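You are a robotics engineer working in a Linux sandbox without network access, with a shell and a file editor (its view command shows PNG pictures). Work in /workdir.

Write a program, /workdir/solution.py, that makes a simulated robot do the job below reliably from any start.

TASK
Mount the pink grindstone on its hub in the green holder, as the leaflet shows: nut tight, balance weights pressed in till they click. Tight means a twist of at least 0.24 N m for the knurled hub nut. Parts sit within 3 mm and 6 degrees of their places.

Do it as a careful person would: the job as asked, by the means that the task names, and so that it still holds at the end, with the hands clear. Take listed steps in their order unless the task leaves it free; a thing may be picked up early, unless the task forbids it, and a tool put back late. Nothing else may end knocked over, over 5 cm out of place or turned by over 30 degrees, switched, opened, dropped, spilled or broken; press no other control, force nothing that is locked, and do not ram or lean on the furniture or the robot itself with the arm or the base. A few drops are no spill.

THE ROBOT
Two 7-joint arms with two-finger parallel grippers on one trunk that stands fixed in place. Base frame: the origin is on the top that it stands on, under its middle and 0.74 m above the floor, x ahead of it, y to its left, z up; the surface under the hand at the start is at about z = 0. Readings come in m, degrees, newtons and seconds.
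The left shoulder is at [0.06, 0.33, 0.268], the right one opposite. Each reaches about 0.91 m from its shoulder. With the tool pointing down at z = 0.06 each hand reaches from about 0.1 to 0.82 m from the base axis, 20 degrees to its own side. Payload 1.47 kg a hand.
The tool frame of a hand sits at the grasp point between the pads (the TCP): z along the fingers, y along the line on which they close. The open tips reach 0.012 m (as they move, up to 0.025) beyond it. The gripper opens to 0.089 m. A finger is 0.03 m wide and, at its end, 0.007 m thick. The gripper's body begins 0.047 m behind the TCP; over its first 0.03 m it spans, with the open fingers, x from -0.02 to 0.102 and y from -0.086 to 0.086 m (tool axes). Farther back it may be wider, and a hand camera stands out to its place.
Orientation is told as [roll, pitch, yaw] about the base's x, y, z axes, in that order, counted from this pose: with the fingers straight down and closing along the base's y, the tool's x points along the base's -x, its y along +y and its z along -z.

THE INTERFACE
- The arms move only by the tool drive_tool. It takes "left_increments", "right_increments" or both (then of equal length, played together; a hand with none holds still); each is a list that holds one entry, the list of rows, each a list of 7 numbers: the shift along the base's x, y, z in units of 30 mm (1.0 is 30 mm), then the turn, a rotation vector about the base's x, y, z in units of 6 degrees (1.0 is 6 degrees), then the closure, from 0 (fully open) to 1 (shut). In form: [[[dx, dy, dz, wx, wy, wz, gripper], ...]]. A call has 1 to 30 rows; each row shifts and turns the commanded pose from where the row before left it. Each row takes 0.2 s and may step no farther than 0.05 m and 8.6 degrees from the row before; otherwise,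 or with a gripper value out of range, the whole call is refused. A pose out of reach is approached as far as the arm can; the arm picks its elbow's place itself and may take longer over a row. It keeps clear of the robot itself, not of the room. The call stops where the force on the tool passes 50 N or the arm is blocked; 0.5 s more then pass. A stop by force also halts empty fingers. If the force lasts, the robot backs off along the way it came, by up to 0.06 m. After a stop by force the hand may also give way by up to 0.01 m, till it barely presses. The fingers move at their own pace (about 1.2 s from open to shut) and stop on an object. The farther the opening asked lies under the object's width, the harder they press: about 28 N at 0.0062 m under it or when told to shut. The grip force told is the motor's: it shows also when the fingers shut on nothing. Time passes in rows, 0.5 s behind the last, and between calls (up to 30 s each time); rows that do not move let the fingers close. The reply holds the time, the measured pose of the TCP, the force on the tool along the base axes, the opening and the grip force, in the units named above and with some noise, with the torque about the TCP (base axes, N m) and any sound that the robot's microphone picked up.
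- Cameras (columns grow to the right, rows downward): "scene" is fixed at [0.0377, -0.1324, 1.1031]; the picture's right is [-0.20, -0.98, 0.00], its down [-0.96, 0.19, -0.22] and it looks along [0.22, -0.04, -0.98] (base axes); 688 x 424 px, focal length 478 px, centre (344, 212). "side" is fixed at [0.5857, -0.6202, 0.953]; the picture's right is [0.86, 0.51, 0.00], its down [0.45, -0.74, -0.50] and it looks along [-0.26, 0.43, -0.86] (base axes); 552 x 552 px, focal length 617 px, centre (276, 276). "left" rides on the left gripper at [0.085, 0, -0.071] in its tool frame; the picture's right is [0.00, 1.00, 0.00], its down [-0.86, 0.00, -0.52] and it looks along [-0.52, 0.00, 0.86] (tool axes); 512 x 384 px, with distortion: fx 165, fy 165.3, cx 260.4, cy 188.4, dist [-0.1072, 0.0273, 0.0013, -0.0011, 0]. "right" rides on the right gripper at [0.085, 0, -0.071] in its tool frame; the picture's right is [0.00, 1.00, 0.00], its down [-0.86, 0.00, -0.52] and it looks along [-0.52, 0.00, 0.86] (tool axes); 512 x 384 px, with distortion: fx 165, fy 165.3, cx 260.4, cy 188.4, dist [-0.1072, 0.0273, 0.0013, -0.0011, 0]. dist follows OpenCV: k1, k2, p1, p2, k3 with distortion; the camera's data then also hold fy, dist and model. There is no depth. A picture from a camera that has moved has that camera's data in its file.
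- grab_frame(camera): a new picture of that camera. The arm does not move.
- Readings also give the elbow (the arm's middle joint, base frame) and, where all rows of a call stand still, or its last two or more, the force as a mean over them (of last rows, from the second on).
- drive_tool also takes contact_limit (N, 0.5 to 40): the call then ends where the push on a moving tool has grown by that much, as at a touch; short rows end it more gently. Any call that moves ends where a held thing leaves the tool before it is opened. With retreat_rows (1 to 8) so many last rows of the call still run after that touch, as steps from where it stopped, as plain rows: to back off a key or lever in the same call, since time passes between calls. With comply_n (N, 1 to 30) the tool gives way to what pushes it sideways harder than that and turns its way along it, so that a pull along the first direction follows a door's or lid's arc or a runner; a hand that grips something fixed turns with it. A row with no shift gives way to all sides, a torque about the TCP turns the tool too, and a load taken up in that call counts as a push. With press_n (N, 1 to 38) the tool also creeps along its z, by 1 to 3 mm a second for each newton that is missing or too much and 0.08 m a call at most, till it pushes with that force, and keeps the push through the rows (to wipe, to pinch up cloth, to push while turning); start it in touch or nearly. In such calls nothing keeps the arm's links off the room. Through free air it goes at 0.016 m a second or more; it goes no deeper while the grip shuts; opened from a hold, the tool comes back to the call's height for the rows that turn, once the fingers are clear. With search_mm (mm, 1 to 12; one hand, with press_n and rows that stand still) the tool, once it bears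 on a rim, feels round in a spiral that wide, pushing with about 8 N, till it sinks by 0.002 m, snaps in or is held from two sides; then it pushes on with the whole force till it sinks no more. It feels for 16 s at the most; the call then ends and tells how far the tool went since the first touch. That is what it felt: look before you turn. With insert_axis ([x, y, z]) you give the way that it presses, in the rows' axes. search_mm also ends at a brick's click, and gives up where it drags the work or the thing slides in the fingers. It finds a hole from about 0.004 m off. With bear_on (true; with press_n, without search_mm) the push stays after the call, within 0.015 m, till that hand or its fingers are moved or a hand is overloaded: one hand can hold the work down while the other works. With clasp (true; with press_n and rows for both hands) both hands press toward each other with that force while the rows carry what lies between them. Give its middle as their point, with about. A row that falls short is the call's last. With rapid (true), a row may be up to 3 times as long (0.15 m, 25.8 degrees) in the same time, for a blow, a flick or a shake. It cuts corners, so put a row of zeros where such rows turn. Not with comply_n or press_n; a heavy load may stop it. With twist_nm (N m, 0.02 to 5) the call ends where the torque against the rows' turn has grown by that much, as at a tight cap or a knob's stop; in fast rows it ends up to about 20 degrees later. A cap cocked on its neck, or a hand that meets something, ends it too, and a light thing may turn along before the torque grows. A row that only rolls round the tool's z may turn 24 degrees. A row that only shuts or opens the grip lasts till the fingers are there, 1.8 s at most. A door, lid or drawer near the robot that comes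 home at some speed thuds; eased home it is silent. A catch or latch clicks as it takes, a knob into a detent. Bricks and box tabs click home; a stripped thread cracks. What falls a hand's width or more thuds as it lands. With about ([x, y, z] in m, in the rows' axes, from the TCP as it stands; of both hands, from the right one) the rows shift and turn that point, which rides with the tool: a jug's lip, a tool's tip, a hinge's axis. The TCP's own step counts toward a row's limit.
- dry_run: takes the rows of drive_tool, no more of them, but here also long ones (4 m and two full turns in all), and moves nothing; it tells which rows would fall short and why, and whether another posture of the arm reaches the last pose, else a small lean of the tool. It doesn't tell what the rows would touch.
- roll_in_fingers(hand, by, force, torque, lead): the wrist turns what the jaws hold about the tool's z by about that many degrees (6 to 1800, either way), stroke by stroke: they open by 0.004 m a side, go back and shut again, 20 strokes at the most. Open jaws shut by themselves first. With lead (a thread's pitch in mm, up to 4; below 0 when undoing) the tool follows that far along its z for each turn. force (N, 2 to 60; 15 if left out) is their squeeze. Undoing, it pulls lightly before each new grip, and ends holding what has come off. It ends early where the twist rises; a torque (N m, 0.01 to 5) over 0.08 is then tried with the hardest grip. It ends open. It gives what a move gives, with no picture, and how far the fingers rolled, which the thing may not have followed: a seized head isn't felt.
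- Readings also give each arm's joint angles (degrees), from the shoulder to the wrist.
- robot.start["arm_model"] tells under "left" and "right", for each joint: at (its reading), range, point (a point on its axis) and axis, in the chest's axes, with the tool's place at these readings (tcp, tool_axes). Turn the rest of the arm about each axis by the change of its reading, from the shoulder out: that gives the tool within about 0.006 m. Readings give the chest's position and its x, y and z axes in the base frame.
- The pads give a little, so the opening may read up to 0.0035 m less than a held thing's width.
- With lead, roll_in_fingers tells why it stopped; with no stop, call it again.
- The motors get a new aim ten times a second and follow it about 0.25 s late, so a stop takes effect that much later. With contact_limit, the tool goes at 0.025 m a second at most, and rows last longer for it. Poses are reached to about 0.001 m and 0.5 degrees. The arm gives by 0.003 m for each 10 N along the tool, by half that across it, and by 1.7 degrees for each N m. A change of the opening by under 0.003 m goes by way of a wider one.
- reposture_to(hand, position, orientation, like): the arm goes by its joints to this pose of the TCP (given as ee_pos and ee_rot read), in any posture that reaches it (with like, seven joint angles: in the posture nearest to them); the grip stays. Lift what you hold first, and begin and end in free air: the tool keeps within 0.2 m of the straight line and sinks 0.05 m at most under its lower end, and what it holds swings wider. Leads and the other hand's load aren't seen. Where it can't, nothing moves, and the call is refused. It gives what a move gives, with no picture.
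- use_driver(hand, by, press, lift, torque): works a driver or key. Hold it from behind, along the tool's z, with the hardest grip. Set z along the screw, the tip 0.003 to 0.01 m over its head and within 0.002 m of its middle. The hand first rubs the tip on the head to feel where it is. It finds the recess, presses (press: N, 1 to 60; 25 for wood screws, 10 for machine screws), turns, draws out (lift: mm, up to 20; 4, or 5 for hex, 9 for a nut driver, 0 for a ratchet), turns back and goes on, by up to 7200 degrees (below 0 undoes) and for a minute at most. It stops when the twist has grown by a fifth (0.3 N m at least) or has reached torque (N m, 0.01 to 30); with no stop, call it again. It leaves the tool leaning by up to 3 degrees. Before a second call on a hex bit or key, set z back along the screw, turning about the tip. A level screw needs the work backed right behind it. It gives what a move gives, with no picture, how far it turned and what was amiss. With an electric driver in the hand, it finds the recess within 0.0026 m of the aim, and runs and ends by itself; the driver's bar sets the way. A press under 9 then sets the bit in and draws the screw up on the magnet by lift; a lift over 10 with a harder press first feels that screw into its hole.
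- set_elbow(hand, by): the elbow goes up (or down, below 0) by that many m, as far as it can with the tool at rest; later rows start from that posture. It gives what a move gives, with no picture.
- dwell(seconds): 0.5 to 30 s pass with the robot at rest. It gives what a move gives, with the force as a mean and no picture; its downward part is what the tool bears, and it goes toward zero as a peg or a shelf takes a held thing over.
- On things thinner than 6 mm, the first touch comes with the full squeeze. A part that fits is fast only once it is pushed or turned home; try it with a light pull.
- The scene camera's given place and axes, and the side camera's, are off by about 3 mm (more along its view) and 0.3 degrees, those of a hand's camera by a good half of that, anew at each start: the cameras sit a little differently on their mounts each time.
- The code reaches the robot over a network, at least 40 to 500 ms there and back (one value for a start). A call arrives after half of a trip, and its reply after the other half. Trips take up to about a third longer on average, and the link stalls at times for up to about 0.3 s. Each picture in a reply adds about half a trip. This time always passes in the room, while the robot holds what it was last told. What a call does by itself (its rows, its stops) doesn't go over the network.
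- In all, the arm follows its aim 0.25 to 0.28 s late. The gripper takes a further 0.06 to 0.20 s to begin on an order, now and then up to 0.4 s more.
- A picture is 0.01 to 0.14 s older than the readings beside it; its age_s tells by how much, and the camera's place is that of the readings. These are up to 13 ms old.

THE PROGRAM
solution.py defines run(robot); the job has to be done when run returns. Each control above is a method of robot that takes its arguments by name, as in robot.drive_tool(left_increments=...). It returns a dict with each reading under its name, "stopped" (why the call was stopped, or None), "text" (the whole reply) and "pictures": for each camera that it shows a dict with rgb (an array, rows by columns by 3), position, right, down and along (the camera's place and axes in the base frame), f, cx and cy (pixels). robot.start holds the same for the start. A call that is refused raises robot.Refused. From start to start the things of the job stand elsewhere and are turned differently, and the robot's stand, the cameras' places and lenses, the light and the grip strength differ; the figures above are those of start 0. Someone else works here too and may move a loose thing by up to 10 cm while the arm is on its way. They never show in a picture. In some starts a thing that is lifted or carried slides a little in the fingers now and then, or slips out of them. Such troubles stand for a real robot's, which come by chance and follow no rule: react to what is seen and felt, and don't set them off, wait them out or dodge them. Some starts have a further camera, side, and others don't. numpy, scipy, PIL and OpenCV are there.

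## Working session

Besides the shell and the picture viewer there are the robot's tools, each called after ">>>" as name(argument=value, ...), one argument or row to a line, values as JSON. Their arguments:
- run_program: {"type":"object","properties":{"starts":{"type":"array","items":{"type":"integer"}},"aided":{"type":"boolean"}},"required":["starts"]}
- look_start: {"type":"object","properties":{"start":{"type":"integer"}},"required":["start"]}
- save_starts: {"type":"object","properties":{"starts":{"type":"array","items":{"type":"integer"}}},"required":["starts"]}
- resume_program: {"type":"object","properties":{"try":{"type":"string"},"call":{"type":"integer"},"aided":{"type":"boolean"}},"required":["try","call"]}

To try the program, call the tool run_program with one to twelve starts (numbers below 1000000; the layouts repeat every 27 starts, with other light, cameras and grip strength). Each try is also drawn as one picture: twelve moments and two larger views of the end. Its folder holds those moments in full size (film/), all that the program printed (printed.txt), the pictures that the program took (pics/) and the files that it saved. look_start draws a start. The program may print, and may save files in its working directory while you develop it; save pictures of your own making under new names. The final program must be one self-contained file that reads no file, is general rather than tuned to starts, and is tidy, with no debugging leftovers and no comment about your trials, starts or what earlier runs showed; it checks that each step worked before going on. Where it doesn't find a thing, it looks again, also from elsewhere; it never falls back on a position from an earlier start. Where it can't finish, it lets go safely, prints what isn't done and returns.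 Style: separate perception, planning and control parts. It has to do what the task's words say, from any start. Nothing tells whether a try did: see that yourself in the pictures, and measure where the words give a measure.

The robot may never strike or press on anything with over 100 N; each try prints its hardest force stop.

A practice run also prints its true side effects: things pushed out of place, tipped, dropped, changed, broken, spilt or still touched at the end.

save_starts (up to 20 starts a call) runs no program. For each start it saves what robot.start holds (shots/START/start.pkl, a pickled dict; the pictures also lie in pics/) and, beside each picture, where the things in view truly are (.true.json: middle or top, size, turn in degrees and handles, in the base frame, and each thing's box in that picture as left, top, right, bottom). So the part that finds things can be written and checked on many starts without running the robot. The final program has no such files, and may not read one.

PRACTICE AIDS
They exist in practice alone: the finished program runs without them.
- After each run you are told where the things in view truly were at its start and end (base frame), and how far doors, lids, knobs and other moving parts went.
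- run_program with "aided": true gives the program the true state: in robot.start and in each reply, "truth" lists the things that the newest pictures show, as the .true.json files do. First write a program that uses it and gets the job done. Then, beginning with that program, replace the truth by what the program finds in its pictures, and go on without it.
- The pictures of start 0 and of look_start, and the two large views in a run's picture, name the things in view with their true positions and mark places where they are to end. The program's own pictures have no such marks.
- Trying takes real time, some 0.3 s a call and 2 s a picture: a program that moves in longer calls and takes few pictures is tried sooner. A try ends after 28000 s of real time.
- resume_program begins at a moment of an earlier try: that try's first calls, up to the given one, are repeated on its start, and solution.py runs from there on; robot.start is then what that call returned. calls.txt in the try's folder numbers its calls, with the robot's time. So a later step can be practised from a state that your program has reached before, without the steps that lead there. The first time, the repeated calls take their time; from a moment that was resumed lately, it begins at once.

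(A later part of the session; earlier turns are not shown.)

View /workdir/runs/059_start309/film.png

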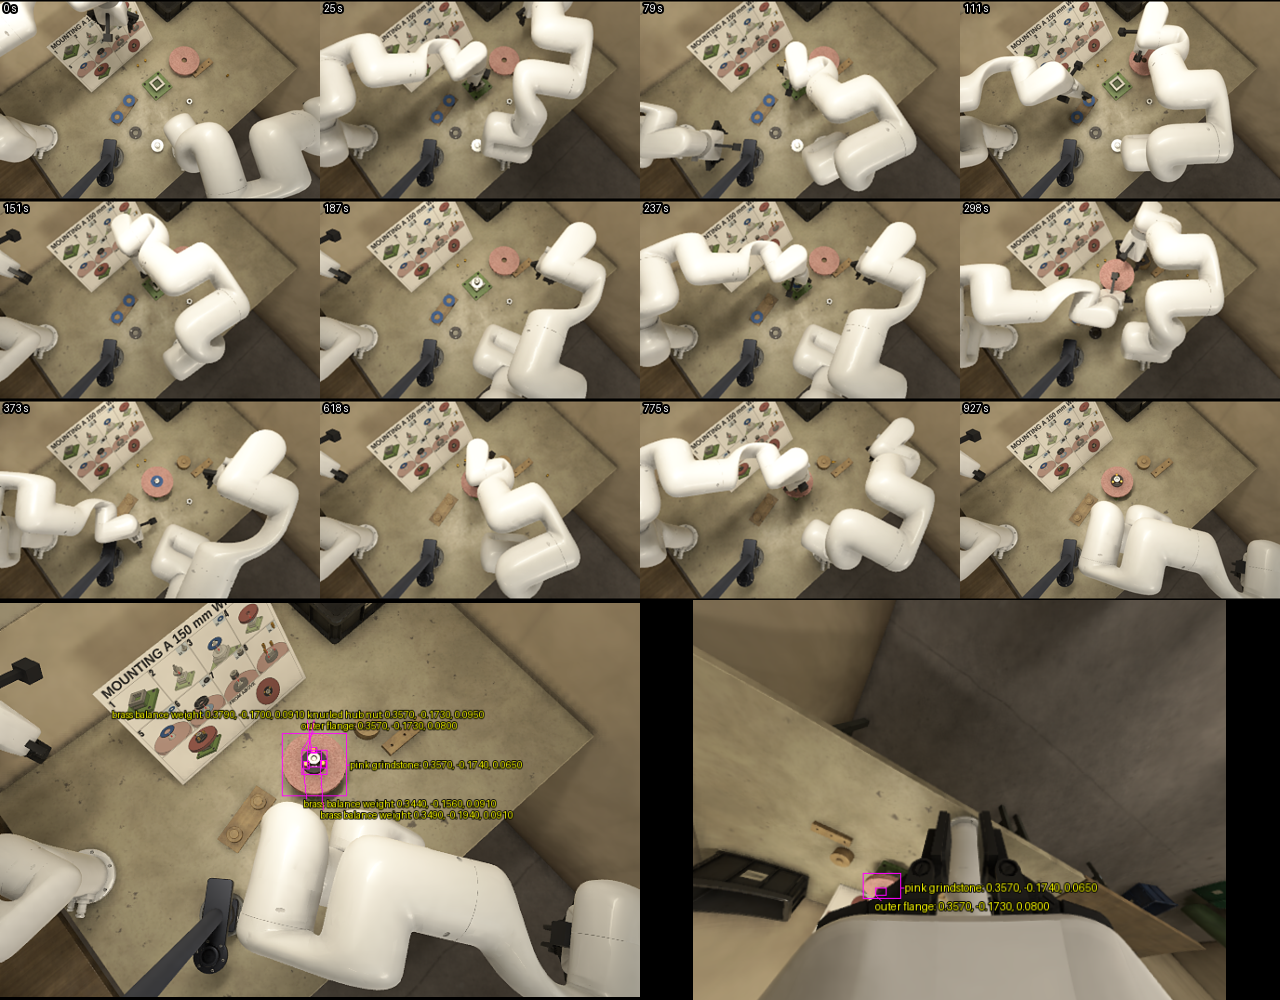

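>>> run_program(
  starts=[310,312,313,314,315,316,317,318,319,320,321,323],
)

```text
start 310: the program ran to its end; ended at 872 s after 404 calls; force stops 0; side effects: none; picture: runs/060_start310/film.png
truly, at the start (base frame, m): wheel hub middle [0.285, 0.4, 0.035], turned -32.0 degrees; blue card blotter middle [0.405, 0.295, 0.021], turned -83.0 degrees; pink grindstone middle [0.343, -0.242, 0.038], turned -78.0 degrees; blue card blotter middle [0.416, 0.199, 0.021], turned -83.0 degrees; outer flange middle [0.269, 0.156, 0.006], turned -163.0 degrees; knurled hub nut middle [0.22, -0.008, 0.01], turned -92.0 degrees; brass balance weight middle [0.206, -0.311, 0.012], turned -134.0 degrees; brass balance weight middle [0.294, -0.4, 0.012], turned -115.0 degrees; brass balance weight middle [0.417, -0.047, 0.012], turned -124.0 degrees; blotter board middle [0.411, 0.247, 0.013], turned -83.0 degrees; leaflet middle [0.575, 0.047, 0.133], turned -90.0 degrees; wheel rest middle [0.343, -0.242, 0.019], turned -78.0 degrees; weight block middle [0.255, -0.31, 0.007], turned -90.0 degrees; black crate middle [0.67, -0.485, 0.052], turned -87.0 degrees
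truly, at the end (base frame, m): wheel hub middle [0.33, -0.075, 0.066], turned -92.0 degrees; blue card blotter middle [0.33, -0.075, 0.073], turned -114.0 degrees; pink grindstone middle [0.33, -0.075, 0.065], turned -79.0 degrees; blue card blotter middle [0.33, -0.075, 0.056], turned -104.0 degrees; outer flange middle [0.33, -0.075, 0.08], turned 164.0 degrees; knurled hub nut middle [0.33, -0.075, 0.095], turned -77.0 degrees; brass balance weight middle [0.309, -0.08, 0.091], turned -49.0 degrees; brass balance weight middle [0.346, -0.09, 0.091], turned -132.0 degrees; brass balance weight middle [0.336, -0.054, 0.091], turned -69.0 degrees; weight block middle [0.255, -0.31, 0.007], turned -90.0 degrees; wheel rest middle [0.343, -0.242, 0.019], turned -77.0 degrees; blotter board middle [0.411, 0.247, 0.013], turned -83.0 degrees; leaflet middle [0.575, 0.047, 0.133], turned -90.0 degrees
Done: hub into the holder.
Done: first blotter on.
Done: stone on.
Done: second blotter on.
Done: outer flange on.
Done: nut on the stud.
Done: nut tight.
Done: first weight in.
Done: second weight in.
Done: third weight in.

start 312: the program ran to its end; ended at 758 s after 397 calls; force stops 0; side effects: none; picture: runs/060_start312/film.png
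truly, at the start (base frame, m): wheel hub middle [0.305, -0.002, 0.035], turned 6.0 degrees; blue card blotter middle [0.082, 0.075, 0.021], turned -27.0 degrees; pink grindstone middle [0.548, -0.29, 0.038], turned -61.0 degrees; blue card blotter middle [0.167, 0.032, 0.021], turned -27.0 degrees; outer flange middle [0.11, -0.092, 0.006], turned -161.0 degrees; knurled hub nut middle [0.274, -0.116, 0.01], turned 157.0 degrees; brass balance weight middle [0.49, -0.131, 0.012], turned 58.0 degrees; brass balance weight middle [0.265, -0.192, 0.012], turned -118.0 degrees; brass balance weight middle [0.42, -0.093, 0.012], turned 33.0 degrees; weight block middle [0.47, -0.393, 0.007], turned -45.0 degrees; wheel rest middle [0.548, -0.29, 0.019], turned -61.0 degrees; leaflet middle [0.553, 0.073, 0.133], turned -40.0 degrees; blotter board middle [0.124, 0.054, 0.013], turned -27.0 degrees
truly, at the end (base frame, m): wheel hub middle [0.357, -0.173, 0.066], turned 43.0 degrees; blue card blotter middle [0.357, -0.174, 0.056], turned -60.0 degrees; pink grindstone middle [0.357, -0.174, 0.065], turned -74.0 degrees; blue card blotter middle [0.357, -0.173, 0.073], turned -107.0 degrees; outer flange middle [0.357, -0.173, 0.08], turned -103.0 degrees; knurled hub nut middle [0.357, -0.173, 0.095], turned 141.0 degrees; brass balance weight middle [0.372, -0.158, 0.091], turned 60.0 degrees; brass balance weight middle [0.336, -0.169, 0.091], turned -146.0 degrees; brass balance weight middle [0.364, -0.194, 0.091], turned -85.0 degrees; blotter board middle [0.125, 0.054, 0.013], turned -27.0 degrees; leaflet middle [0.553, 0.073, 0.133], turned -40.0 degrees; weight block middle [0.47, -0.393, 0.007], turned -45.0 degrees
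Setback: the hub is no longer where it was seen.
Done: hub into the holder.
Done: first blotter on.
Done: stone on.
Done: second blotter on.
Done: outer flange on.
Done: nut on the stud.
Done: nut tight.
Done: first weight in.
Done: second weight in.
Done: third weight in.

start 313: the program ran to its end; ended at 888 s after 407 calls; force stops 0; side effects: none; picture: runs/060_start313/film.png
truly, at the start (base frame, m): wheel hub middle [0.306, 0.339, 0.035], turned 113.0 degrees; blue card blotter middle [0.245, 0.134, 0.021], turned -100.0 degrees; pink grindstone middle [0.345, -0.351, 0.038], turned -81.0 degrees; blue card blotter middle [0.229, 0.04, 0.021], turned -100.0 degrees; outer flange middle [0.361, 0.039, 0.006], turned -52.0 degrees; knurled hub nut middle [0.222, -0.241, 0.01], turned 68.0 degrees; brass balance weight middle [0.134, -0.491, 0.012], turned -173.0 degrees; brass balance weight middle [0.207, -0.03, 0.012], turned -173.0 degrees; brass balance weight middle [0.364, -0.119, 0.006], turned 90.0 degrees; leaflet middle [0.531, -0.016, 0.133], turned -95.0 degrees; wheel rest middle [0.345, -0.351, 0.019], turned -81.0 degrees; black crate middle [0.62, -0.535, 0.052], turned -87.0 degrees; weight block middle [0.205, -0.36, 0.007], turned -90.0 degrees; blotter board middle [0.237, 0.087, 0.013], turned -100.0 degrees
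truly, at the end (base frame, m): wheel hub middle [0.28, -0.125, 0.066], turned 90.0 degrees; blue card blotter middle [0.28, -0.126, 0.056], turned -161.0 degrees; pink grindstone middle [0.28, -0.126, 0.065], turned -81.0 degrees; blue card blotter middle [0.279, -0.126, 0.073], turned -116.0 degrees; outer flange middle [0.28, -0.126, 0.08], turned -81.0 degrees; knurled hub nut middle [0.28, -0.125, 0.095], turned 84.0 degrees; brass balance weight middle [0.258, -0.129, 0.091], turned 73.0 degrees; brass balance weight middle [0.294, -0.142, 0.091], turned 179.0 degrees; brass balance weight middle [0.288, -0.105, 0.091], turned 31.0 degrees; weight block middle [0.205, -0.36, 0.007], turned -90.0 degrees; wheel rest middle [0.345, -0.351, 0.019], turned -81.0 degrees
Done: hub into the holder.
Done: first blotter on.
Done: stone on.
Done: second blotter on.
Done: outer flange on.
Done: nut on the stud.
Done: nut tight.
Done: first weight in.
Done: second weight in.
Done: third weight in.

start 314: the program ran to its end; ended at 826 s after 422 calls; force stops 0; side effects: none; picture: runs/060_start314/film.png
truly, at the start (base frame, m): wheel hub middle [0.161, -0.083, 0.035], turned -50.0 degrees; blue card blotter middle [0.165, 0.151, 0.021], turned -49.0 degrees; pink grindstone middle [0.512, -0.32, 0.038], turned -65.0 degrees; blue card blotter middle [0.228, 0.079, 0.021], turned -49.0 degrees; outer flange middle [0.147, -0.198, 0.006], turned 57.0 degrees; knurled hub nut middle [0.459, -0.122, 0.01], turned -172.0 degrees; brass balance weight middle [0.257, -0.099, 0.012], turned -95.0 degrees; brass balance weight middle [0.402, -0.248, 0.012], turned -47.0 degrees; brass balance weight middle [0.352, -0.369, 0.012], turned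 104.0 degrees; leaflet middle [0.475, 0.059, 0.133], turned -47.0 degrees; weight block middle [0.47, -0.393, 0.007], turned -45.0 degrees; blotter board middle [0.197, 0.115, 0.013], turned -49.0 degrees; wheel rest middle [0.512, -0.32, 0.019], turned -65.0 degrees
truly, at the end (base frame, m): wheel hub middle [0.357, -0.173, 0.066], turned -43.0 degrees; blue card blotter middle [0.357, -0.173, 0.056], turned -76.0 degrees; pink grindstone middle [0.357, -0.173, 0.065], turned -58.0 degrees; blue card blotter middle [0.357, -0.173, 0.073], turned -64.0 degrees; outer flange middle [0.357, -0.174, 0.08], turned 74.0 degrees; knurled hub nut middle [0.357, -0.173, 0.095], turned 156.0 degrees; brass balance weight middle [0.342, -0.189, 0.091], turned -20.0 degrees; brass balance weight middle [0.378, -0.18, 0.091], turned -1.0 degrees; brass balance weight middle [0.352, -0.153, 0.091], turned 55.0 degrees; blotter board middle [0.197, 0.115, 0.013], turned -49.0 degrees; leaflet middle [0.475, 0.059, 0.133], turned -47.0 degrees
Done: hub into the holder.
Done: first blotter on.
Done: stone on.
Done: second blotter on.
Done: outer flange on.
Done: nut on the stud.
Done: nut tight.
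Done: first weight in.
Setback: the weight is no longer where it was seen.
Done: second weight in.
Setback: the weight first had to be moved to where there is more room.
Done: third weight in.

start 315: the program ran to its end; ended at 705 s after 371 calls; force stops 0; side effects: none; picture: runs/060_start315/film.png
truly, at the start (base frame, m): wheel hub middle [0.313, -0.32, 0.035], turned -46.0 degrees; blue card blotter middle [0.208, -0.006, 0.021], turned -16.0 degrees; pink grindstone middle [0.534, -0.246, 0.038], turned -44.0 degrees; blue card blotter middle [0.3, -0.033, 0.021], turned -16.0 degrees; outer flange middle [0.133, -0.229, 0.006], turned 135.0 degrees; knurled hub nut middle [0.151, -0.094, 0.01], turned 153.0 degrees; brass balance weight middle [0.244, -0.328, 0.012], turned 167.0 degrees; brass balance weight middle [0.596, -0.332, 0.012], turned -72.0 degrees; brass balance weight middle [0.43, -0.286, 0.012], turned -158.0 degrees; leaflet middle [0.527, 0.059, 0.133], turned -44.0 degrees; blotter board middle [0.254, -0.02, 0.013], turned -16.0 degrees; wheel rest middle [0.534, -0.246, 0.019], turned -44.0 degrees; weight block middle [0.47, -0.393, 0.007], turned -45.0 degrees
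truly, at the end (base frame, m): wheel hub middle [0.357, -0.173, 0.066], turned 43.0 degrees; blue card blotter middle [0.357, -0.174, 0.073], turned 27.0 degrees; pink grindstone middle [0.357, -0.173, 0.065], turned -72.0 degrees; blue card blotter middle [0.358, -0.174, 0.056], turned -5.0 degrees; outer flange middle [0.357, -0.173, 0.08], turned 118.0 degrees; knurled hub nut middle [0.357, -0.173, 0.095], turned 120.0 degrees; brass balance weight middle [0.339, -0.162, 0.091], turned -90.0 degrees; brass balance weight middle [0.356, -0.195, 0.091], turned -119.0 degrees; brass balance weight middle [0.376, -0.163, 0.091], turned -54.0 degrees
Done: hub into the holder.
Done: first blotter on.
Done: stone on.
Done: second blotter on.
Done: outer flange on.
Done: nut on the stud.
Done: nut tight.
Done: first weight in.
Done: second weight in.
Done: third weight in.

start 316: the program ran to its end; ended at 782 s after 422 calls; force stops 0; side effects: none; picture: runs/060_start316/film.png
truly, at the start (base frame, m): wheel hub middle [0.098, -0.074, 0.035], turned -75.0 degrees; blue card blotter middle [0.086, 0.173, 0.021], turned -50.0 degrees; pink grindstone middle [0.427, -0.285, 0.038], turned -48.0 degrees; blue card blotter middle [0.148, 0.1, 0.021], turned -50.0 degrees; outer flange middle [0.184, -0.223, 0.006], turned 112.0 degrees; knurled hub nut middle [0.346, -0.455, 0.01], turned 119.0 degrees; brass balance weight middle [0.265, -0.436, 0.012], turned -9.0 degrees; brass balance weight middle [0.355, -0.049, 0.012], turned -83.0 degrees; brass balance weight middle [0.459, -0.497, 0.012], turned -94.0 degrees; leaflet middle [0.515, 0.034, 0.133], turned -42.0 degrees; wheel rest middle [0.427, -0.285, 0.019], turned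 -48.0 degrees; weight block middle [0.399, -0.393, 0.007], turned -45.0 degrees; black crate middle [0.817, -0.223, 0.052], turned -42.0 degrees
truly, at the end (base frame, m): wheel hub middle [0.286, -0.173, 0.066], turned -47.0 degrees; pink grindstone middle [0.287, -0.173, 0.065], turned -65.0 degrees; outer flange middle [0.287, -0.173, 0.08], turned 80.0 degrees; knurled hub nut middle [0.286, -0.173, 0.095], turned -170.0 degrees; brass balance weight middle [0.273, -0.19, 0.091], turned -78.0 degrees; brass balance weight middle [0.279, -0.153, 0.091], turned -2.0 degrees; brass balance weight middle [0.308, -0.177, 0.091], turned -43.0 degrees; blotter board middle [0.117, 0.136, 0.013], turned -50.0 degrees; weight block middle [0.399, -0.393, 0.007], turned -45.0 degrees; wheel rest middle [0.427, -0.285, 0.019], turned -48.0 degrees
Done: hub into the holder.
Done: first blotter on.
Done: stone on.
Done: second blotter on.
Done: outer flange on.
Done: nut on the stud.
Done: nut tight.
Done: first weight in.
Done: second weight in.
Done: third weight in.

start 317: the program ran to its end; ended at 765 s after 392 calls; force stops 0; side effects: none; picture: runs/060_start317/film.png
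truly, at the start (base frame, m): wheel hub middle [0.043, -0.162, 0.035], turned -29.0 degrees; blue card blotter middle [0.039, 0.203, 0.021], turned -54.0 degrees; pink grindstone middle [0.441, -0.2, 0.038], turned -35.0 degrees; blue card blotter middle [0.095, 0.125, 0.021], turned -54.0 degrees; outer flange middle [0.257, 0.285, 0.006], turned -170.0 degrees; knurled hub nut middle [0.363, -0.026, 0.01], turned -138.0 degrees; brass balance weight middle [0.357, -0.416, 0.012], turned 5.0 degrees; brass balance weight middle [0.244, -0.014, 0.012], turned 44.0 degrees; brass balance weight middle [0.317, -0.33, 0.012], turned 80.0 degrees; leaflet middle [0.468, 0.078, 0.133], turned -42.0 degrees; weight block middle [0.399, -0.322, 0.007], turned -45.0 degrees; wheel rest middle [0.441, -0.2, 0.019], turned -35.0 degrees
truly, at the end (base frame, m): wheel hub middle [0.287, -0.103, 0.066], turned -46.0 degrees; blue card blotter middle [0.286, -0.103, 0.073], turned 18.0 degrees; pink grindstone middle [0.287, -0.103, 0.065], turned 4.0 degrees; blue card blotter middle [0.287, -0.102, 0.056], turned -131.0 degrees; outer flange middle [0.286, -0.103, 0.08], turned 71.0 degrees; knurled hub nut middle [0.287, -0.103, 0.095], turned 172.0 degrees; brass balance weight middle [0.307, -0.11, 0.091], turned 47.0 degrees; brass balance weight middle [0.27, -0.117, 0.091], turned 144.0 degrees; brass balance weight middle [0.282, -0.082, 0.091], turned -133.0 degrees; blotter board middle [0.067, 0.164, 0.013], turned -54.0 degrees; weight block middle [0.399, -0.322, 0.007], turned -45.0 degrees; wheel rest middle [0.441, -0.201, 0.019], turned -35.0 degrees; leaflet middle [0.468, 0.078, 0.133], turned -42.0 degrees
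Done: hub into the holder.
Done: first blotter on.
Done: stone on.
Done: second blotter on.
Done: outer flange on.
Done: nut on the stud.
Done: nut tight.
Done: first weight in.
Done: second weight in.
Done: third weight in.

start 318: the program ran to its end; ended at 909 s after 460 calls; force stops 0; side effects: none; picture: runs/060_start318/film.png
truly, at the start (base frame, m): wheel hub middle [0.155, 0.03, 0.035], turned 144.0 degrees; blue card blotter middle [0.34, 0.331, 0.021], turned -91.0 degrees; pink grindstone middle [0.374, -0.246, 0.038], turned -86.0 degrees; blue card blotter middle [0.338, 0.235, 0.021], turned -91.0 degrees; outer flange middle [0.209, 0.269, 0.006], turned -139.0 degrees; knurled hub nut middle [0.239, 0.085, 0.01], turned -141.0 degrees; brass balance weight middle [0.421, -0.02, 0.012], turned -160.0 degrees; brass balance weight middle [0.097, -0.241, 0.012], turned 76.0 degrees; brass balance weight middle [0.448, -0.142, 0.012], turned 27.0 degrees; wheel rest middle [0.374, -0.246, 0.019], turned -86.0 degrees; blotter board middle [0.339, 0.283, 0.013], turned -91.0 degrees; leaflet middle [0.587, -0.098, 0.133], turned -89.0 degrees; weight block middle [0.255, -0.31, 0.007], turned -90.0 degrees
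truly, at the end (base frame, m): wheel hub middle [0.33, -0.075, 0.066], turned 179.0 degrees; blue card blotter middle [0.33, -0.074, 0.073], turned -137.0 degrees; pink grindstone middle [0.33, -0.075, 0.065], turned -75.0 degrees; blue card blotter middle [0.33, -0.075, 0.056], turned -60.0 degrees; outer flange middle [0.33, -0.075, 0.08], turned -124.0 degrees; knurled hub nut middle [0.33, -0.075, 0.095], turned 172.0 degrees; brass balance weight middle [0.312, -0.063, 0.091], turned 106.0 degrees; brass balance weight middle [0.35, -0.066, 0.091], turned 59.0 degrees; brass balance weight middle [0.328, -0.097, 0.091], turned 113.0 degrees; weight block middle [0.255, -0.31, 0.007], turned -90.0 degrees; blotter board middle [0.339, 0.283, 0.013], turned -91.0 degrees; wheel rest middle [0.374, -0.246, 0.019], turned -86.0 degrees
Done: hub into the holder.
Done: first blotter on.
Done: stone on.
Done: second blotter on.
Done: outer flange on.
Done: nut on the stud.
Done: nut tight.
Done: first weight in.
Setback: the weight is no longer where it was seen.
Done: second weight in.
Setback: the weight slipped out of the right hand.
Done: third weight in.

start 319: the program ran to its end; ended at 1619 s after 737 calls; force stops 0; side effects: none; picture: runs/060_start319/film.png
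truly, at the start (base frame, m): wheel hub middle [0.118, 0.157, 0.035], turned 64.0 degrees; blue card blotter middle [0.479, 0.085, 0.021], turned -86.0 degrees; pink grindstone middle [0.384, -0.358, 0.038], turned -87.0 degrees; blue card blotter middle [0.486, -0.011, 0.021], turned -86.0 degrees; outer flange middle [0.364, 0.004, 0.006], turned 108.0 degrees; knurled hub nut middle [0.312, -0.29, 0.01], turned -116.0 degrees; brass balance weight middle [0.151, -0.081, 0.012], turned 78.0 degrees; brass balance weight middle [0.143, -0.413, 0.012], turned -55.0 degrees; brass balance weight middle [0.252, -0.098, 0.012], turned 126.0 degrees; wheel rest middle [0.384, -0.358, 0.019], turned -87.0 degrees; blotter board middle [0.483, 0.037, 0.013], turned -86.0 degrees; weight block middle [0.255, -0.41, 0.007], turned -90.0 degrees; black crate middle [0.67, -0.585, 0.052], turned -87.0 degrees; leaflet middle [0.634, -0.148, 0.133], turned -89.0 degrees
truly, at the end (base frame, m): wheel hub middle [0.33, -0.175, 0.066], turned -1.0 degrees; blue card blotter middle [0.33, -0.175, 0.056], turned -146.0 degrees; pink grindstone middle [0.33, -0.175, 0.065], turned -72.0 degrees; blue card blotter middle [0.329, -0.175, 0.073], turned -155.0 degrees; outer flange middle [0.33, -0.175, 0.08], turned 82.0 degrees; knurled hub nut middle [0.33, -0.175, 0.095], turned -75.0 degrees; brass balance weight middle [0.351, -0.178, 0.091], turned 54.0 degrees; brass balance weight middle [0.321, -0.155, 0.091], turned 102.0 degrees; brass balance weight middle [0.316, -0.192, 0.091], turned -152.0 degrees; weight block middle [0.255, -0.41, 0.007], turned -90.0 degrees; wheel rest middle [0.384, -0.358, 0.019], turned -86.0 degrees; blotter board middle [0.341, 0.081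, 0.013], turned -67.0 degrees
Setback: no hand could take up the hub at [ 0.503 -0.008  0.021].
Setback: a blotter nearby did not show where it was seen.
Setback: no hand could take up the hub at [ 0.461 -0.052  0.034].
Setback: no hand could take up the hub at [0.457 0.026 0.034].
Done: hub into the holder.
Setback: no hand could take up the blotter at [ 0.441 -0.058  0.023].
Setback: no hand could take up the blotter at [0.447 0.022 0.018].
Done: first blotter on.
Done: stone on.
Setback: no hand could take up the blotter at [ 0.46  -0.038  0.001].
Setback: no hand could take up the blotter at [ 0.44  -0.014  0.006].
Setback: the blotter slipped out of the left hand.
Setback: the blotter slipped out of the right hand.
Setback: no hand could take up the blotter at [0.438 0.031 0.005].
Done: second blotter on.
Done: outer flange on.
Done: nut on the stud.
Done: nut tight.
Done: first weight in.
Done: second weight in.
Done: third weight in.

start 320: the program ran to its end; ended at 768 s after 424 calls; force stops 0; side effects: none; picture: runs/060_start320/film.png
truly, at the start (base frame, m): wheel hub middle [0.296, -0.028, 0.035], turned -37.0 degrees; blue card blotter middle [0.178, 0.111, 0.021], turned -24.0 degrees; pink grindstone middle [0.536, -0.341, 0.038], turned -39.0 degrees; blue card blotter middle [0.266, 0.071, 0.021], turned -24.0 degrees; outer flange middle [0.148, -0.048, 0.006], turned 59.0 degrees; knurled hub nut middle [0.403, -0.3, 0.01], turned 158.0 degrees; brass balance weight middle [0.286, -0.345, 0.012], turned -125.0 degrees; brass balance weight middle [0.375, -0.036, 0.012], turned -19.0 degrees; brass balance weight middle [0.619, -0.453, 0.012], turned -16.0 degrees; leaflet middle [0.569, 0.061, 0.133], turned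 -49.0 degrees; weight block middle [0.47, -0.393, 0.007], turned -45.0 degrees; blotter board middle [0.222, 0.091, 0.013], turned -24.0 degrees; wheel rest middle [0.536, -0.341, 0.019], turned -39.0 degrees
truly, at the end (base frame, m): wheel hub middle [0.357, -0.173, 0.066], turned -47.0 degrees; blue card blotter middle [0.356, -0.173, 0.056], turned -57.0 degrees; pink grindstone middle [0.357, -0.174, 0.065], turned -68.0 degrees; blue card blotter middle [0.357, -0.174, 0.073], turned -39.0 degrees; outer flange middle [0.357, -0.174, 0.08], turned 117.0 degrees; knurled hub nut middle [0.357, -0.173, 0.095], turned -173.0 degrees; brass balance weight middle [0.339, -0.162, 0.091], turned -53.0 degrees; brass balance weight middle [0.356, -0.195, 0.091], turned 167.0 degrees; brass balance weight middle [0.376, -0.164, 0.091], turned -96.0 degrees; weight block middle [0.47, -0.393, 0.007], turned -45.0 degrees; blotter board middle [0.222, 0.091, 0.013], turned -24.0 degrees; wheel rest middle [0.535, -0.341, 0.019], turned -39.0 degrees
Setback: the hub slipped out of the left hand.
Done: hub into the holder.
Done: first blotter on.
Done: stone on.
Done: second blotter on.
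Done: outer flange on.
Done: nut on the stud.
Done: nut tight.
Setback: the weight slipped out of the right hand.
Done: first weight in.
Done: second weight in.
Done: third weight in.

start 321: the program ran to its end; ended at 743 s after 387 calls; force stops 0; side effects: none; picture: runs/060_start321/film.png
truly, at the start (base frame, m): wheel hub middle [0.436, 0.293, 0.035], turned 27.0 degrees; blue card blotter middle [0.255, 0.216, 0.021], turned -128.0 degrees; pink grindstone middle [0.28, -0.266, 0.038], turned -85.0 degrees; blue card blotter middle [0.196, 0.14, 0.021], turned -128.0 degrees; outer flange middle [0.127, 0.002, 0.006], turned 96.0 degrees; knurled hub nut middle [0.366, 0.053, 0.01], turned 155.0 degrees; brass balance weight middle [0.225, -0.45, 0.012], turned -114.0 degrees; brass balance weight middle [0.229, 0.022, 0.012], turned -101.0 degrees; brass balance weight middle [0.374, -0.401, 0.012], turned 26.0 degrees; leaflet middle [0.53, -0.034, 0.133], turned -98.0 degrees; black crate middle [0.62, -0.485, 0.052], turned -87.0 degrees; wheel rest middle [0.28, -0.266, 0.019], turned -85.0 degrees; weight block middle [0.205, -0.31, 0.007], turned -90.0 degrees; blotter board middle [0.226, 0.178, 0.013], turned -128.0 degrees
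truly, at the end (base frame, m): wheel hub middle [0.28, -0.075, 0.066], turned -2.0 degrees; blue card blotter middle [0.28, -0.075, 0.056], turned -162.0 degrees; pink grindstone middle [0.28, -0.075, 0.065], turned -128.0 degrees; blue card blotter middle [0.28, -0.075, 0.073], turned -169.0 degrees; outer flange middle [0.28, -0.075, 0.08], turned 88.0 degrees; knurled hub nut middle [0.28, -0.075, 0.095], turned 104.0 degrees; brass balance weight middle [0.269, -0.093, 0.091], turned -160.0 degrees; brass balance weight middle [0.302, -0.075, 0.091], turned 135.0 degrees; brass balance weight middle [0.27, -0.055, 0.091], turned 113.0 degrees; blotter board middle [0.226, 0.178, 0.013], turned -128.0 degrees; weight block middle [0.205, -0.31, 0.007], turned -90.0 degrees; wheel rest middle [0.28, -0.265, 0.019], turned -85.0 degrees
Done: hub into the holder.
Done: first blotter on.
Done: stone on.
Done: second blotter on.
Done: outer flange on.
Done: nut on the stud.
Done: nut tight.
Done: first weight in.
Done: second weight in.
Done: third weight in.

start 323: the program ran to its end; ended at 776 s after 427 calls; force stops 0; side effects: none; picture: runs/060_start323/film.png
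truly, at the start (base frame, m): wheel hub middle [0.193, -0.258, 0.035], turned -50.0 degrees; blue card blotter middle [0.222, 0.099, 0.021], turned -74.0 degrees; pink grindstone middle [0.494, -0.25, 0.038], turned -32.0 degrees; blue card blotter middle [0.248, 0.007, 0.021], turned -74.0 degrees; outer flange middle [0.108, 0.011, 0.006], turned 42.0 degrees; knurled hub nut middle [0.369, -0.311, 0.01], turned -4.0 degrees; brass balance weight middle [0.409, -0.474, 0.006], turned -31.0 degrees; brass balance weight middle [0.26, -0.19, 0.012], turned -117.0 degrees; brass balance weight middle [0.429, -0.366, 0.012], turned 48.0 degrees; wheel rest middle [0.494, -0.25, 0.019], turned -32.0 degrees; black crate middle [0.887, -0.223, 0.052], turned -42.0 degrees; leaflet middle [0.533, 0.089, 0.133], turned -36.0 degrees; weight block middle [0.424, -0.439, 0.007], turned -33.0 degrees; blotter board middle [0.235, 0.053, 0.013], turned -74.0 degrees
truly, at the end (base frame, m): wheel hub middle [0.357, -0.173, 0.066], turned -44.0 degrees; blue card blotter middle [0.357, -0.173, 0.056], turned -82.0 degrees; pink grindstone middle [0.357, -0.173, 0.065], turned -33.0 degrees; blue card blotter middle [0.357, -0.173, 0.073], turned -132.0 degrees; outer flange middle [0.357, -0.173, 0.08], turned 32.0 degrees; knurled hub nut middle [0.357, -0.173, 0.095], turned 24.0 degrees; brass balance weight middle [0.367, -0.154, 0.091], turned 50.0 degrees; brass balance weight middle [0.369, -0.192, 0.091], turned -4.0 degrees; brass balance weight middle [0.335, -0.174, 0.091], turned 168.0 degrees; weight block middle [0.424, -0.439, 0.007], turned -33.0 degrees; blotter board middle [0.235, 0.053, 0.013], turned -74.0 degrees
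Setback: the hub is no longer where it was seen.
Done: hub into the holder.
Done: first blotter on.
Done: stone on.
Done: second blotter on.
Setback: the flange is no longer where it was seen.
Done: outer flange on.
Setback: the nut slipped out of the right hand.
Done: nut on the stud.
Done: nut tight.
Done: first weight in.
Done: second weight in.
Done: third weight in.
```

View /workdir/runs/060_start319/film.png

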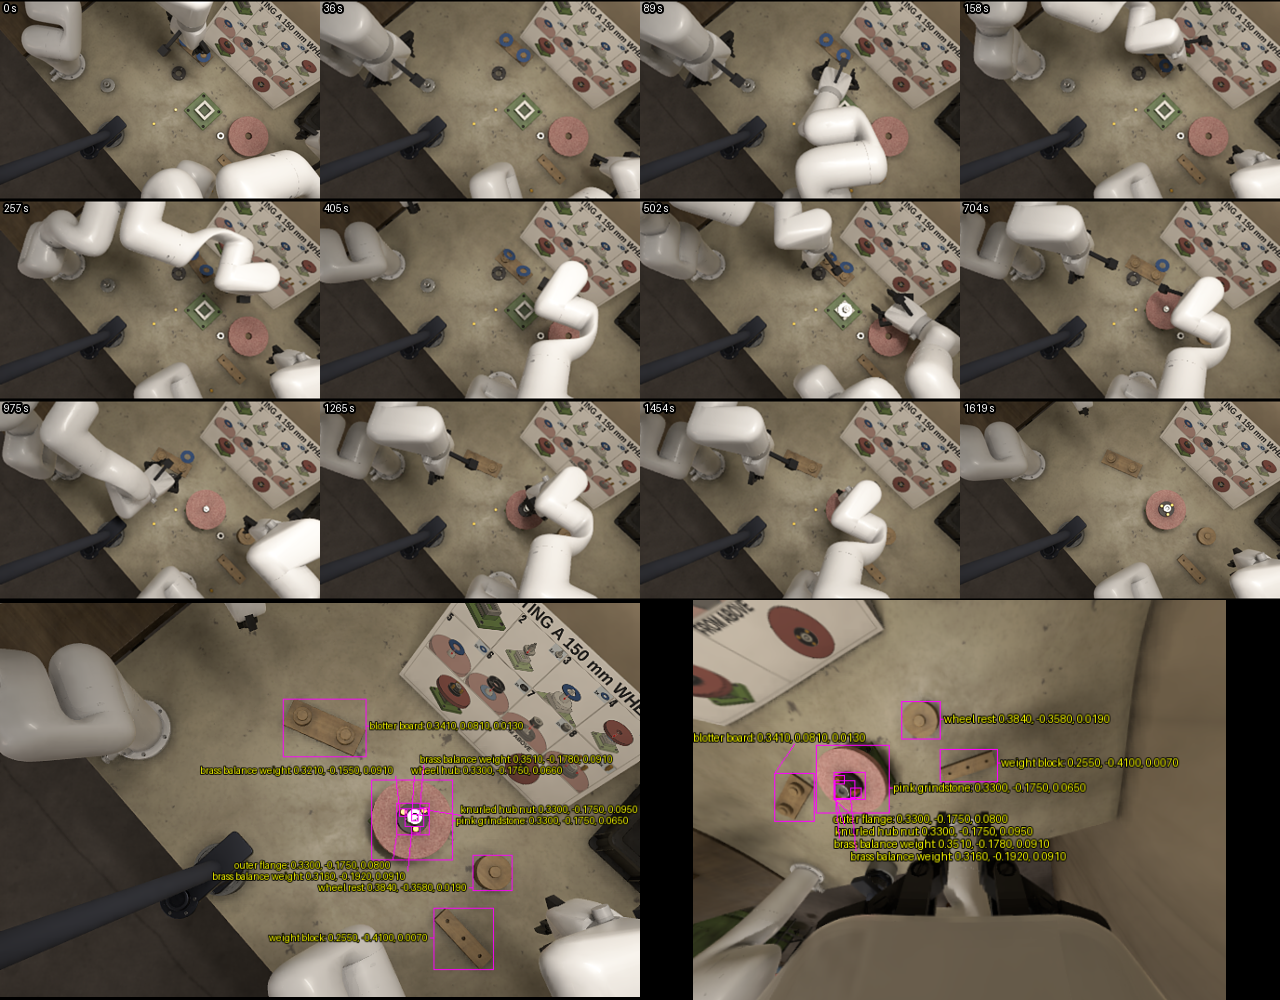

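```bash
cd /workdir; head -150 runs/060_start319/calls.txt | awk '{printf "%s:%s:%s  ", $1,$2,$4} END{print ""}'; ls runs/060_start319/pics | grep png | head -80 | tr '\n' ' '; sed -n 1,66p src/p7_scout.py
```

```text
1:4.2:reposture_to  2:6.0:reposture_to  3:7.3:dwell  4:7.5:grab_frame  5:9.9:reposture_to  6:11.1:dwell  7:11.4:grab_frame  8:13.4:reposture_to  9:14.6:dwell  10:14.8:grab_frame  11:18.5:reposture_to  12:19.8:dwell  13:20.0:grab_frame  14:23.0:reposture_to  15:24.3:dwell  16:24.5:grab_frame  17:27.3:reposture_to  18:28.5:dwell  19:28.8:grab_frame  20:30.8:reposture_to  21:32.0:dwell  22:32.2:grab_frame  23:36.1:reposture_to  24:37.8:reposture_to  25:39.1:dwell  26:39.3:grab_frame  27:41.0:reposture_to  28:42.3:dwell  29:42.5:grab_frame  30:45.3:reposture_to  31:46.5:dwell  32:46.8:grab_frame  33:49.5:reposture_to  34:50.8:dwell  35:51.0:grab_frame  36:54.0:reposture_to  37:55.3:dwell  38:55.5:grab_frame  39:89.2:reposture_to  40:90.5:dwell  41:90.7:grab_frame  42:93.1:drive_tool  43:99.0:drive_tool  44:105.8:drive_tool  45:109.7:drive_tool  46:111.5:drive_tool  47:115.3:reposture_to  48:117.5:reposture_to  49:118.8:dwell  50:119.0:grab_frame  51:121.2:reposture_to  52:122.5:dwell  53:122.8:grab_frame  54:125.1:reposture_to  55:126.4:dwell  56:126.6:grab_frame  57:158.5:drive_tool  58:161.1:reposture_to  59:162.3:dwell  60:162.6:grab_frame  61:163.1:dry_run  62:165.0:drive_tool  63:166.3:dwell  64:166.5:grab_frame  65:170.4:drive_tool  66:171.8:drive_tool  67:173.0:drive_tool  68:174.6:drive_tool  69:177.9:drive_tool  70:184.1:reposture_to  71:185.4:dwell  72:185.6:grab_frame  73:187.5:reposture_to  74:188.8:dwell  75:189.0:grab_frame  76:191.3:reposture_to  77:192.5:dwell  78:192.8:grab_frame  79:194.6:reposture_to  80:195.8:dwell  81:196.1:grab_frame  82:228.5:reposture_to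  83:229.8:dwell  84:230.0:grab_frame  85:232.7:drive_tool  86:236.7:drive_tool  87:243.4:drive_tool  88:246.6:drive_tool  89:248.2:drive_tool  90:249.4:reposture_to  91:250.7:dwell  92:250.9:grab_frame  93:252.4:reposture_to  94:253.6:dwell  95:253.9:grab_frame  96:255.7:reposture_to  97:256.9:dwell  98:257.2:grab_frame  99:280.9:reposture_to  100:282.1:dwell  101:282.4:grab_frame  102:284.1:drive_tool  103:288.8:drive_tool  104:295.5:drive_tool  105:298.9:drive_tool  106:300.6:drive_tool  107:302.2:reposture_to  108:303.4:dwell  109:303.6:grab_frame  110:305.1:reposture_to  111:306.4:dwell  112:306.6:grab_frame  113:308.3:reposture_to  114:309.5:dwell  115:309.8:grab_frame  116:342.2:reposture_to  117:343.4:dwell  118:343.7:grab_frame  119:345.6:reposture_to  120:346.8:dwell  121:347.1:grab_frame  122:349.2:reposture_to  123:350.5:dwell  124:350.7:grab_frame  125:353.1:reposture_to  126:354.4:dwell  127:354.6:grab_frame  128:357.1:reposture_to  129:358.3:dwell  130:358.6:grab_frame  131:360.6:reposture_to  132:361.8:dwell  133:362.1:grab_frame  134:365.2:reposture_to  135:367.8:reposture_to  136:369.0:dwell  137:369.3:grab_frame  138:371.2:reposture_to  139:372.5:dwell  140:372.7:grab_frame  141:374.1:dwell  142:374.3:grab_frame  143:405.4:reposture_to  144:408.2:reposture_to  145:409.5:dwell  146:409.7:grab_frame  147:410.2:dry_run  148:412.1:drive_tool  149:413.4:dwell  150:413.6:grab_frame  
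000_left.png 000_right.png 000_scene.png 000_side.png 005_left.png 009_left.png 012_left.png 016_left.png 020_left.png 023_left.png 027_right.png 032_right.png 036_right.png 039_right.png 043_right.png 047_right.png 051_right.png 064_left.png 067_left.png 071_left.png 076_left.png 080_left.png 090_left.png 093_left.png 096_left.png 100_left.png 104_left.png 113_left.png 116_left.png 120_left.png 124_left.png 133_left.png 136_left.png 139_left.png 143_left.png 146_left.png 149_left.png 152_left.png 155_right.png 159_right.png 163_right.png 166_right.png 168_scene.png 173_right.png 177_right.png 186_right.png 189_right.png 201_right.png 204_right.png 208_right.png 217_left.png 221_left.png 225_left.png 229_left.png 237_left.png 240_left.png 243_left.png 248_right.png 252_right.png 261_right.png 267_right.png 277_right.png 280_right.png 288_left.png 289_right.png 293_left.png 294_right.png 304_left.png 305_right.png 310_left.png 311_right.png 315_left.png 316_right.png 320_left.png 321_right.png 332_right.png 335_right.png 338_right.png 347_right.png 350_right.png 

# ======================================================================================
# The job
# ======================================================================================

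SURVEY_SIDES = {"left": (0.38, 0.2), "right": (-0.33, -0.17)}


def find_bench(rig):
    """The holder and the leaflet, with the views that showed them."""
    cameras = list(rig.robot.start["pictures"])
    views = [rig.view(camera, picture) for camera, picture in rig.robot.start["pictures"].items()]
    for _ in range(4):
        holder = find_holder(views)
        leaflet = holder and find_leaflet(views, holder)
        if leaflet:
            holder.yaw = leaflet.yaw + wrap(holder.yaw - leaflet.yaw, 90)
            feet = [chain.shoulder - [plugs, 0, 0] for chain in rig.chains.values() for plugs in (0.0, 0.05)]
            return Bench(holder, leaflet, [np.zeros(3)] + feet), views
        for hand in HANDS:
            homeward = unit((rig.chains[hand].shoulder - rig.position(hand)) * [1, 1, 0])
            rig.shift(hand, 0.05 * homeward + 0.02 * UP, contact_limit=8)
        views += rig.look(*cameras)
    raise Trouble("no picture shows the holder and the leaflet")


class Scout:
    """Takes the cameras to where they show what is needed, and keeps the knowledge of the bench fresh."""

    def __init__(self, pilot):
        self.pilot, self.rig, self.planner, self.bench = pilot, pilot.rig, pilot.planner, pilot.planner.bench
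        self.doubted = set()

    def look(self, *cameras):
        views = self.rig.look(*cameras)
        for view in views:
            view.screens = list(self.bench.parts)
        return views

    def look_from(self, eyes, hands=HANDS, pitches=(5, 20), yaws=YAWS):
        """A view from one of the given places, if a hand gets to any."""
        stance = self.pilot.reach_any([stance for hand in hands for stance in self.planner.outlooks(
            hand, eyes, pitches, self.rig.opening(hand), yaws)])
        return self.look(stance.hand) if stance else []

    def look_over(self, hand, depth, side):
        """A view from high over a place in the holder's axes, or from nearer to the holder."""
        places = [[depth * (2 * share - 1), side * share, 0.27] for share in (1.0, 0.85, 0.7, 0.5)]
        return self.look_from(self.bench.holder.to_base(places), [hand])

    def survey(self, views):
        """Calibrates the hands' cameras on the holder and finds everything on the bench."""
        bench = self.bench
        for hand, sides in SURVEY_SIDES.items():
            for side in sides:
                views += self.look_over(hand, -0.04, side)
            views += self.circle_holder(hand)
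        self.calibrate(views)
        bench.leaflet = find_leaflet(views, bench.holder) or bench.leaflet
        bench.fixtures = find_fixtures(bench, views)
        bench.note(find_loose_parts(bench, views, *bench.bounds()))
        if any(map(bench.misses, COUNTS)):
            self.search_bench()
        bench.surveyed = True
```

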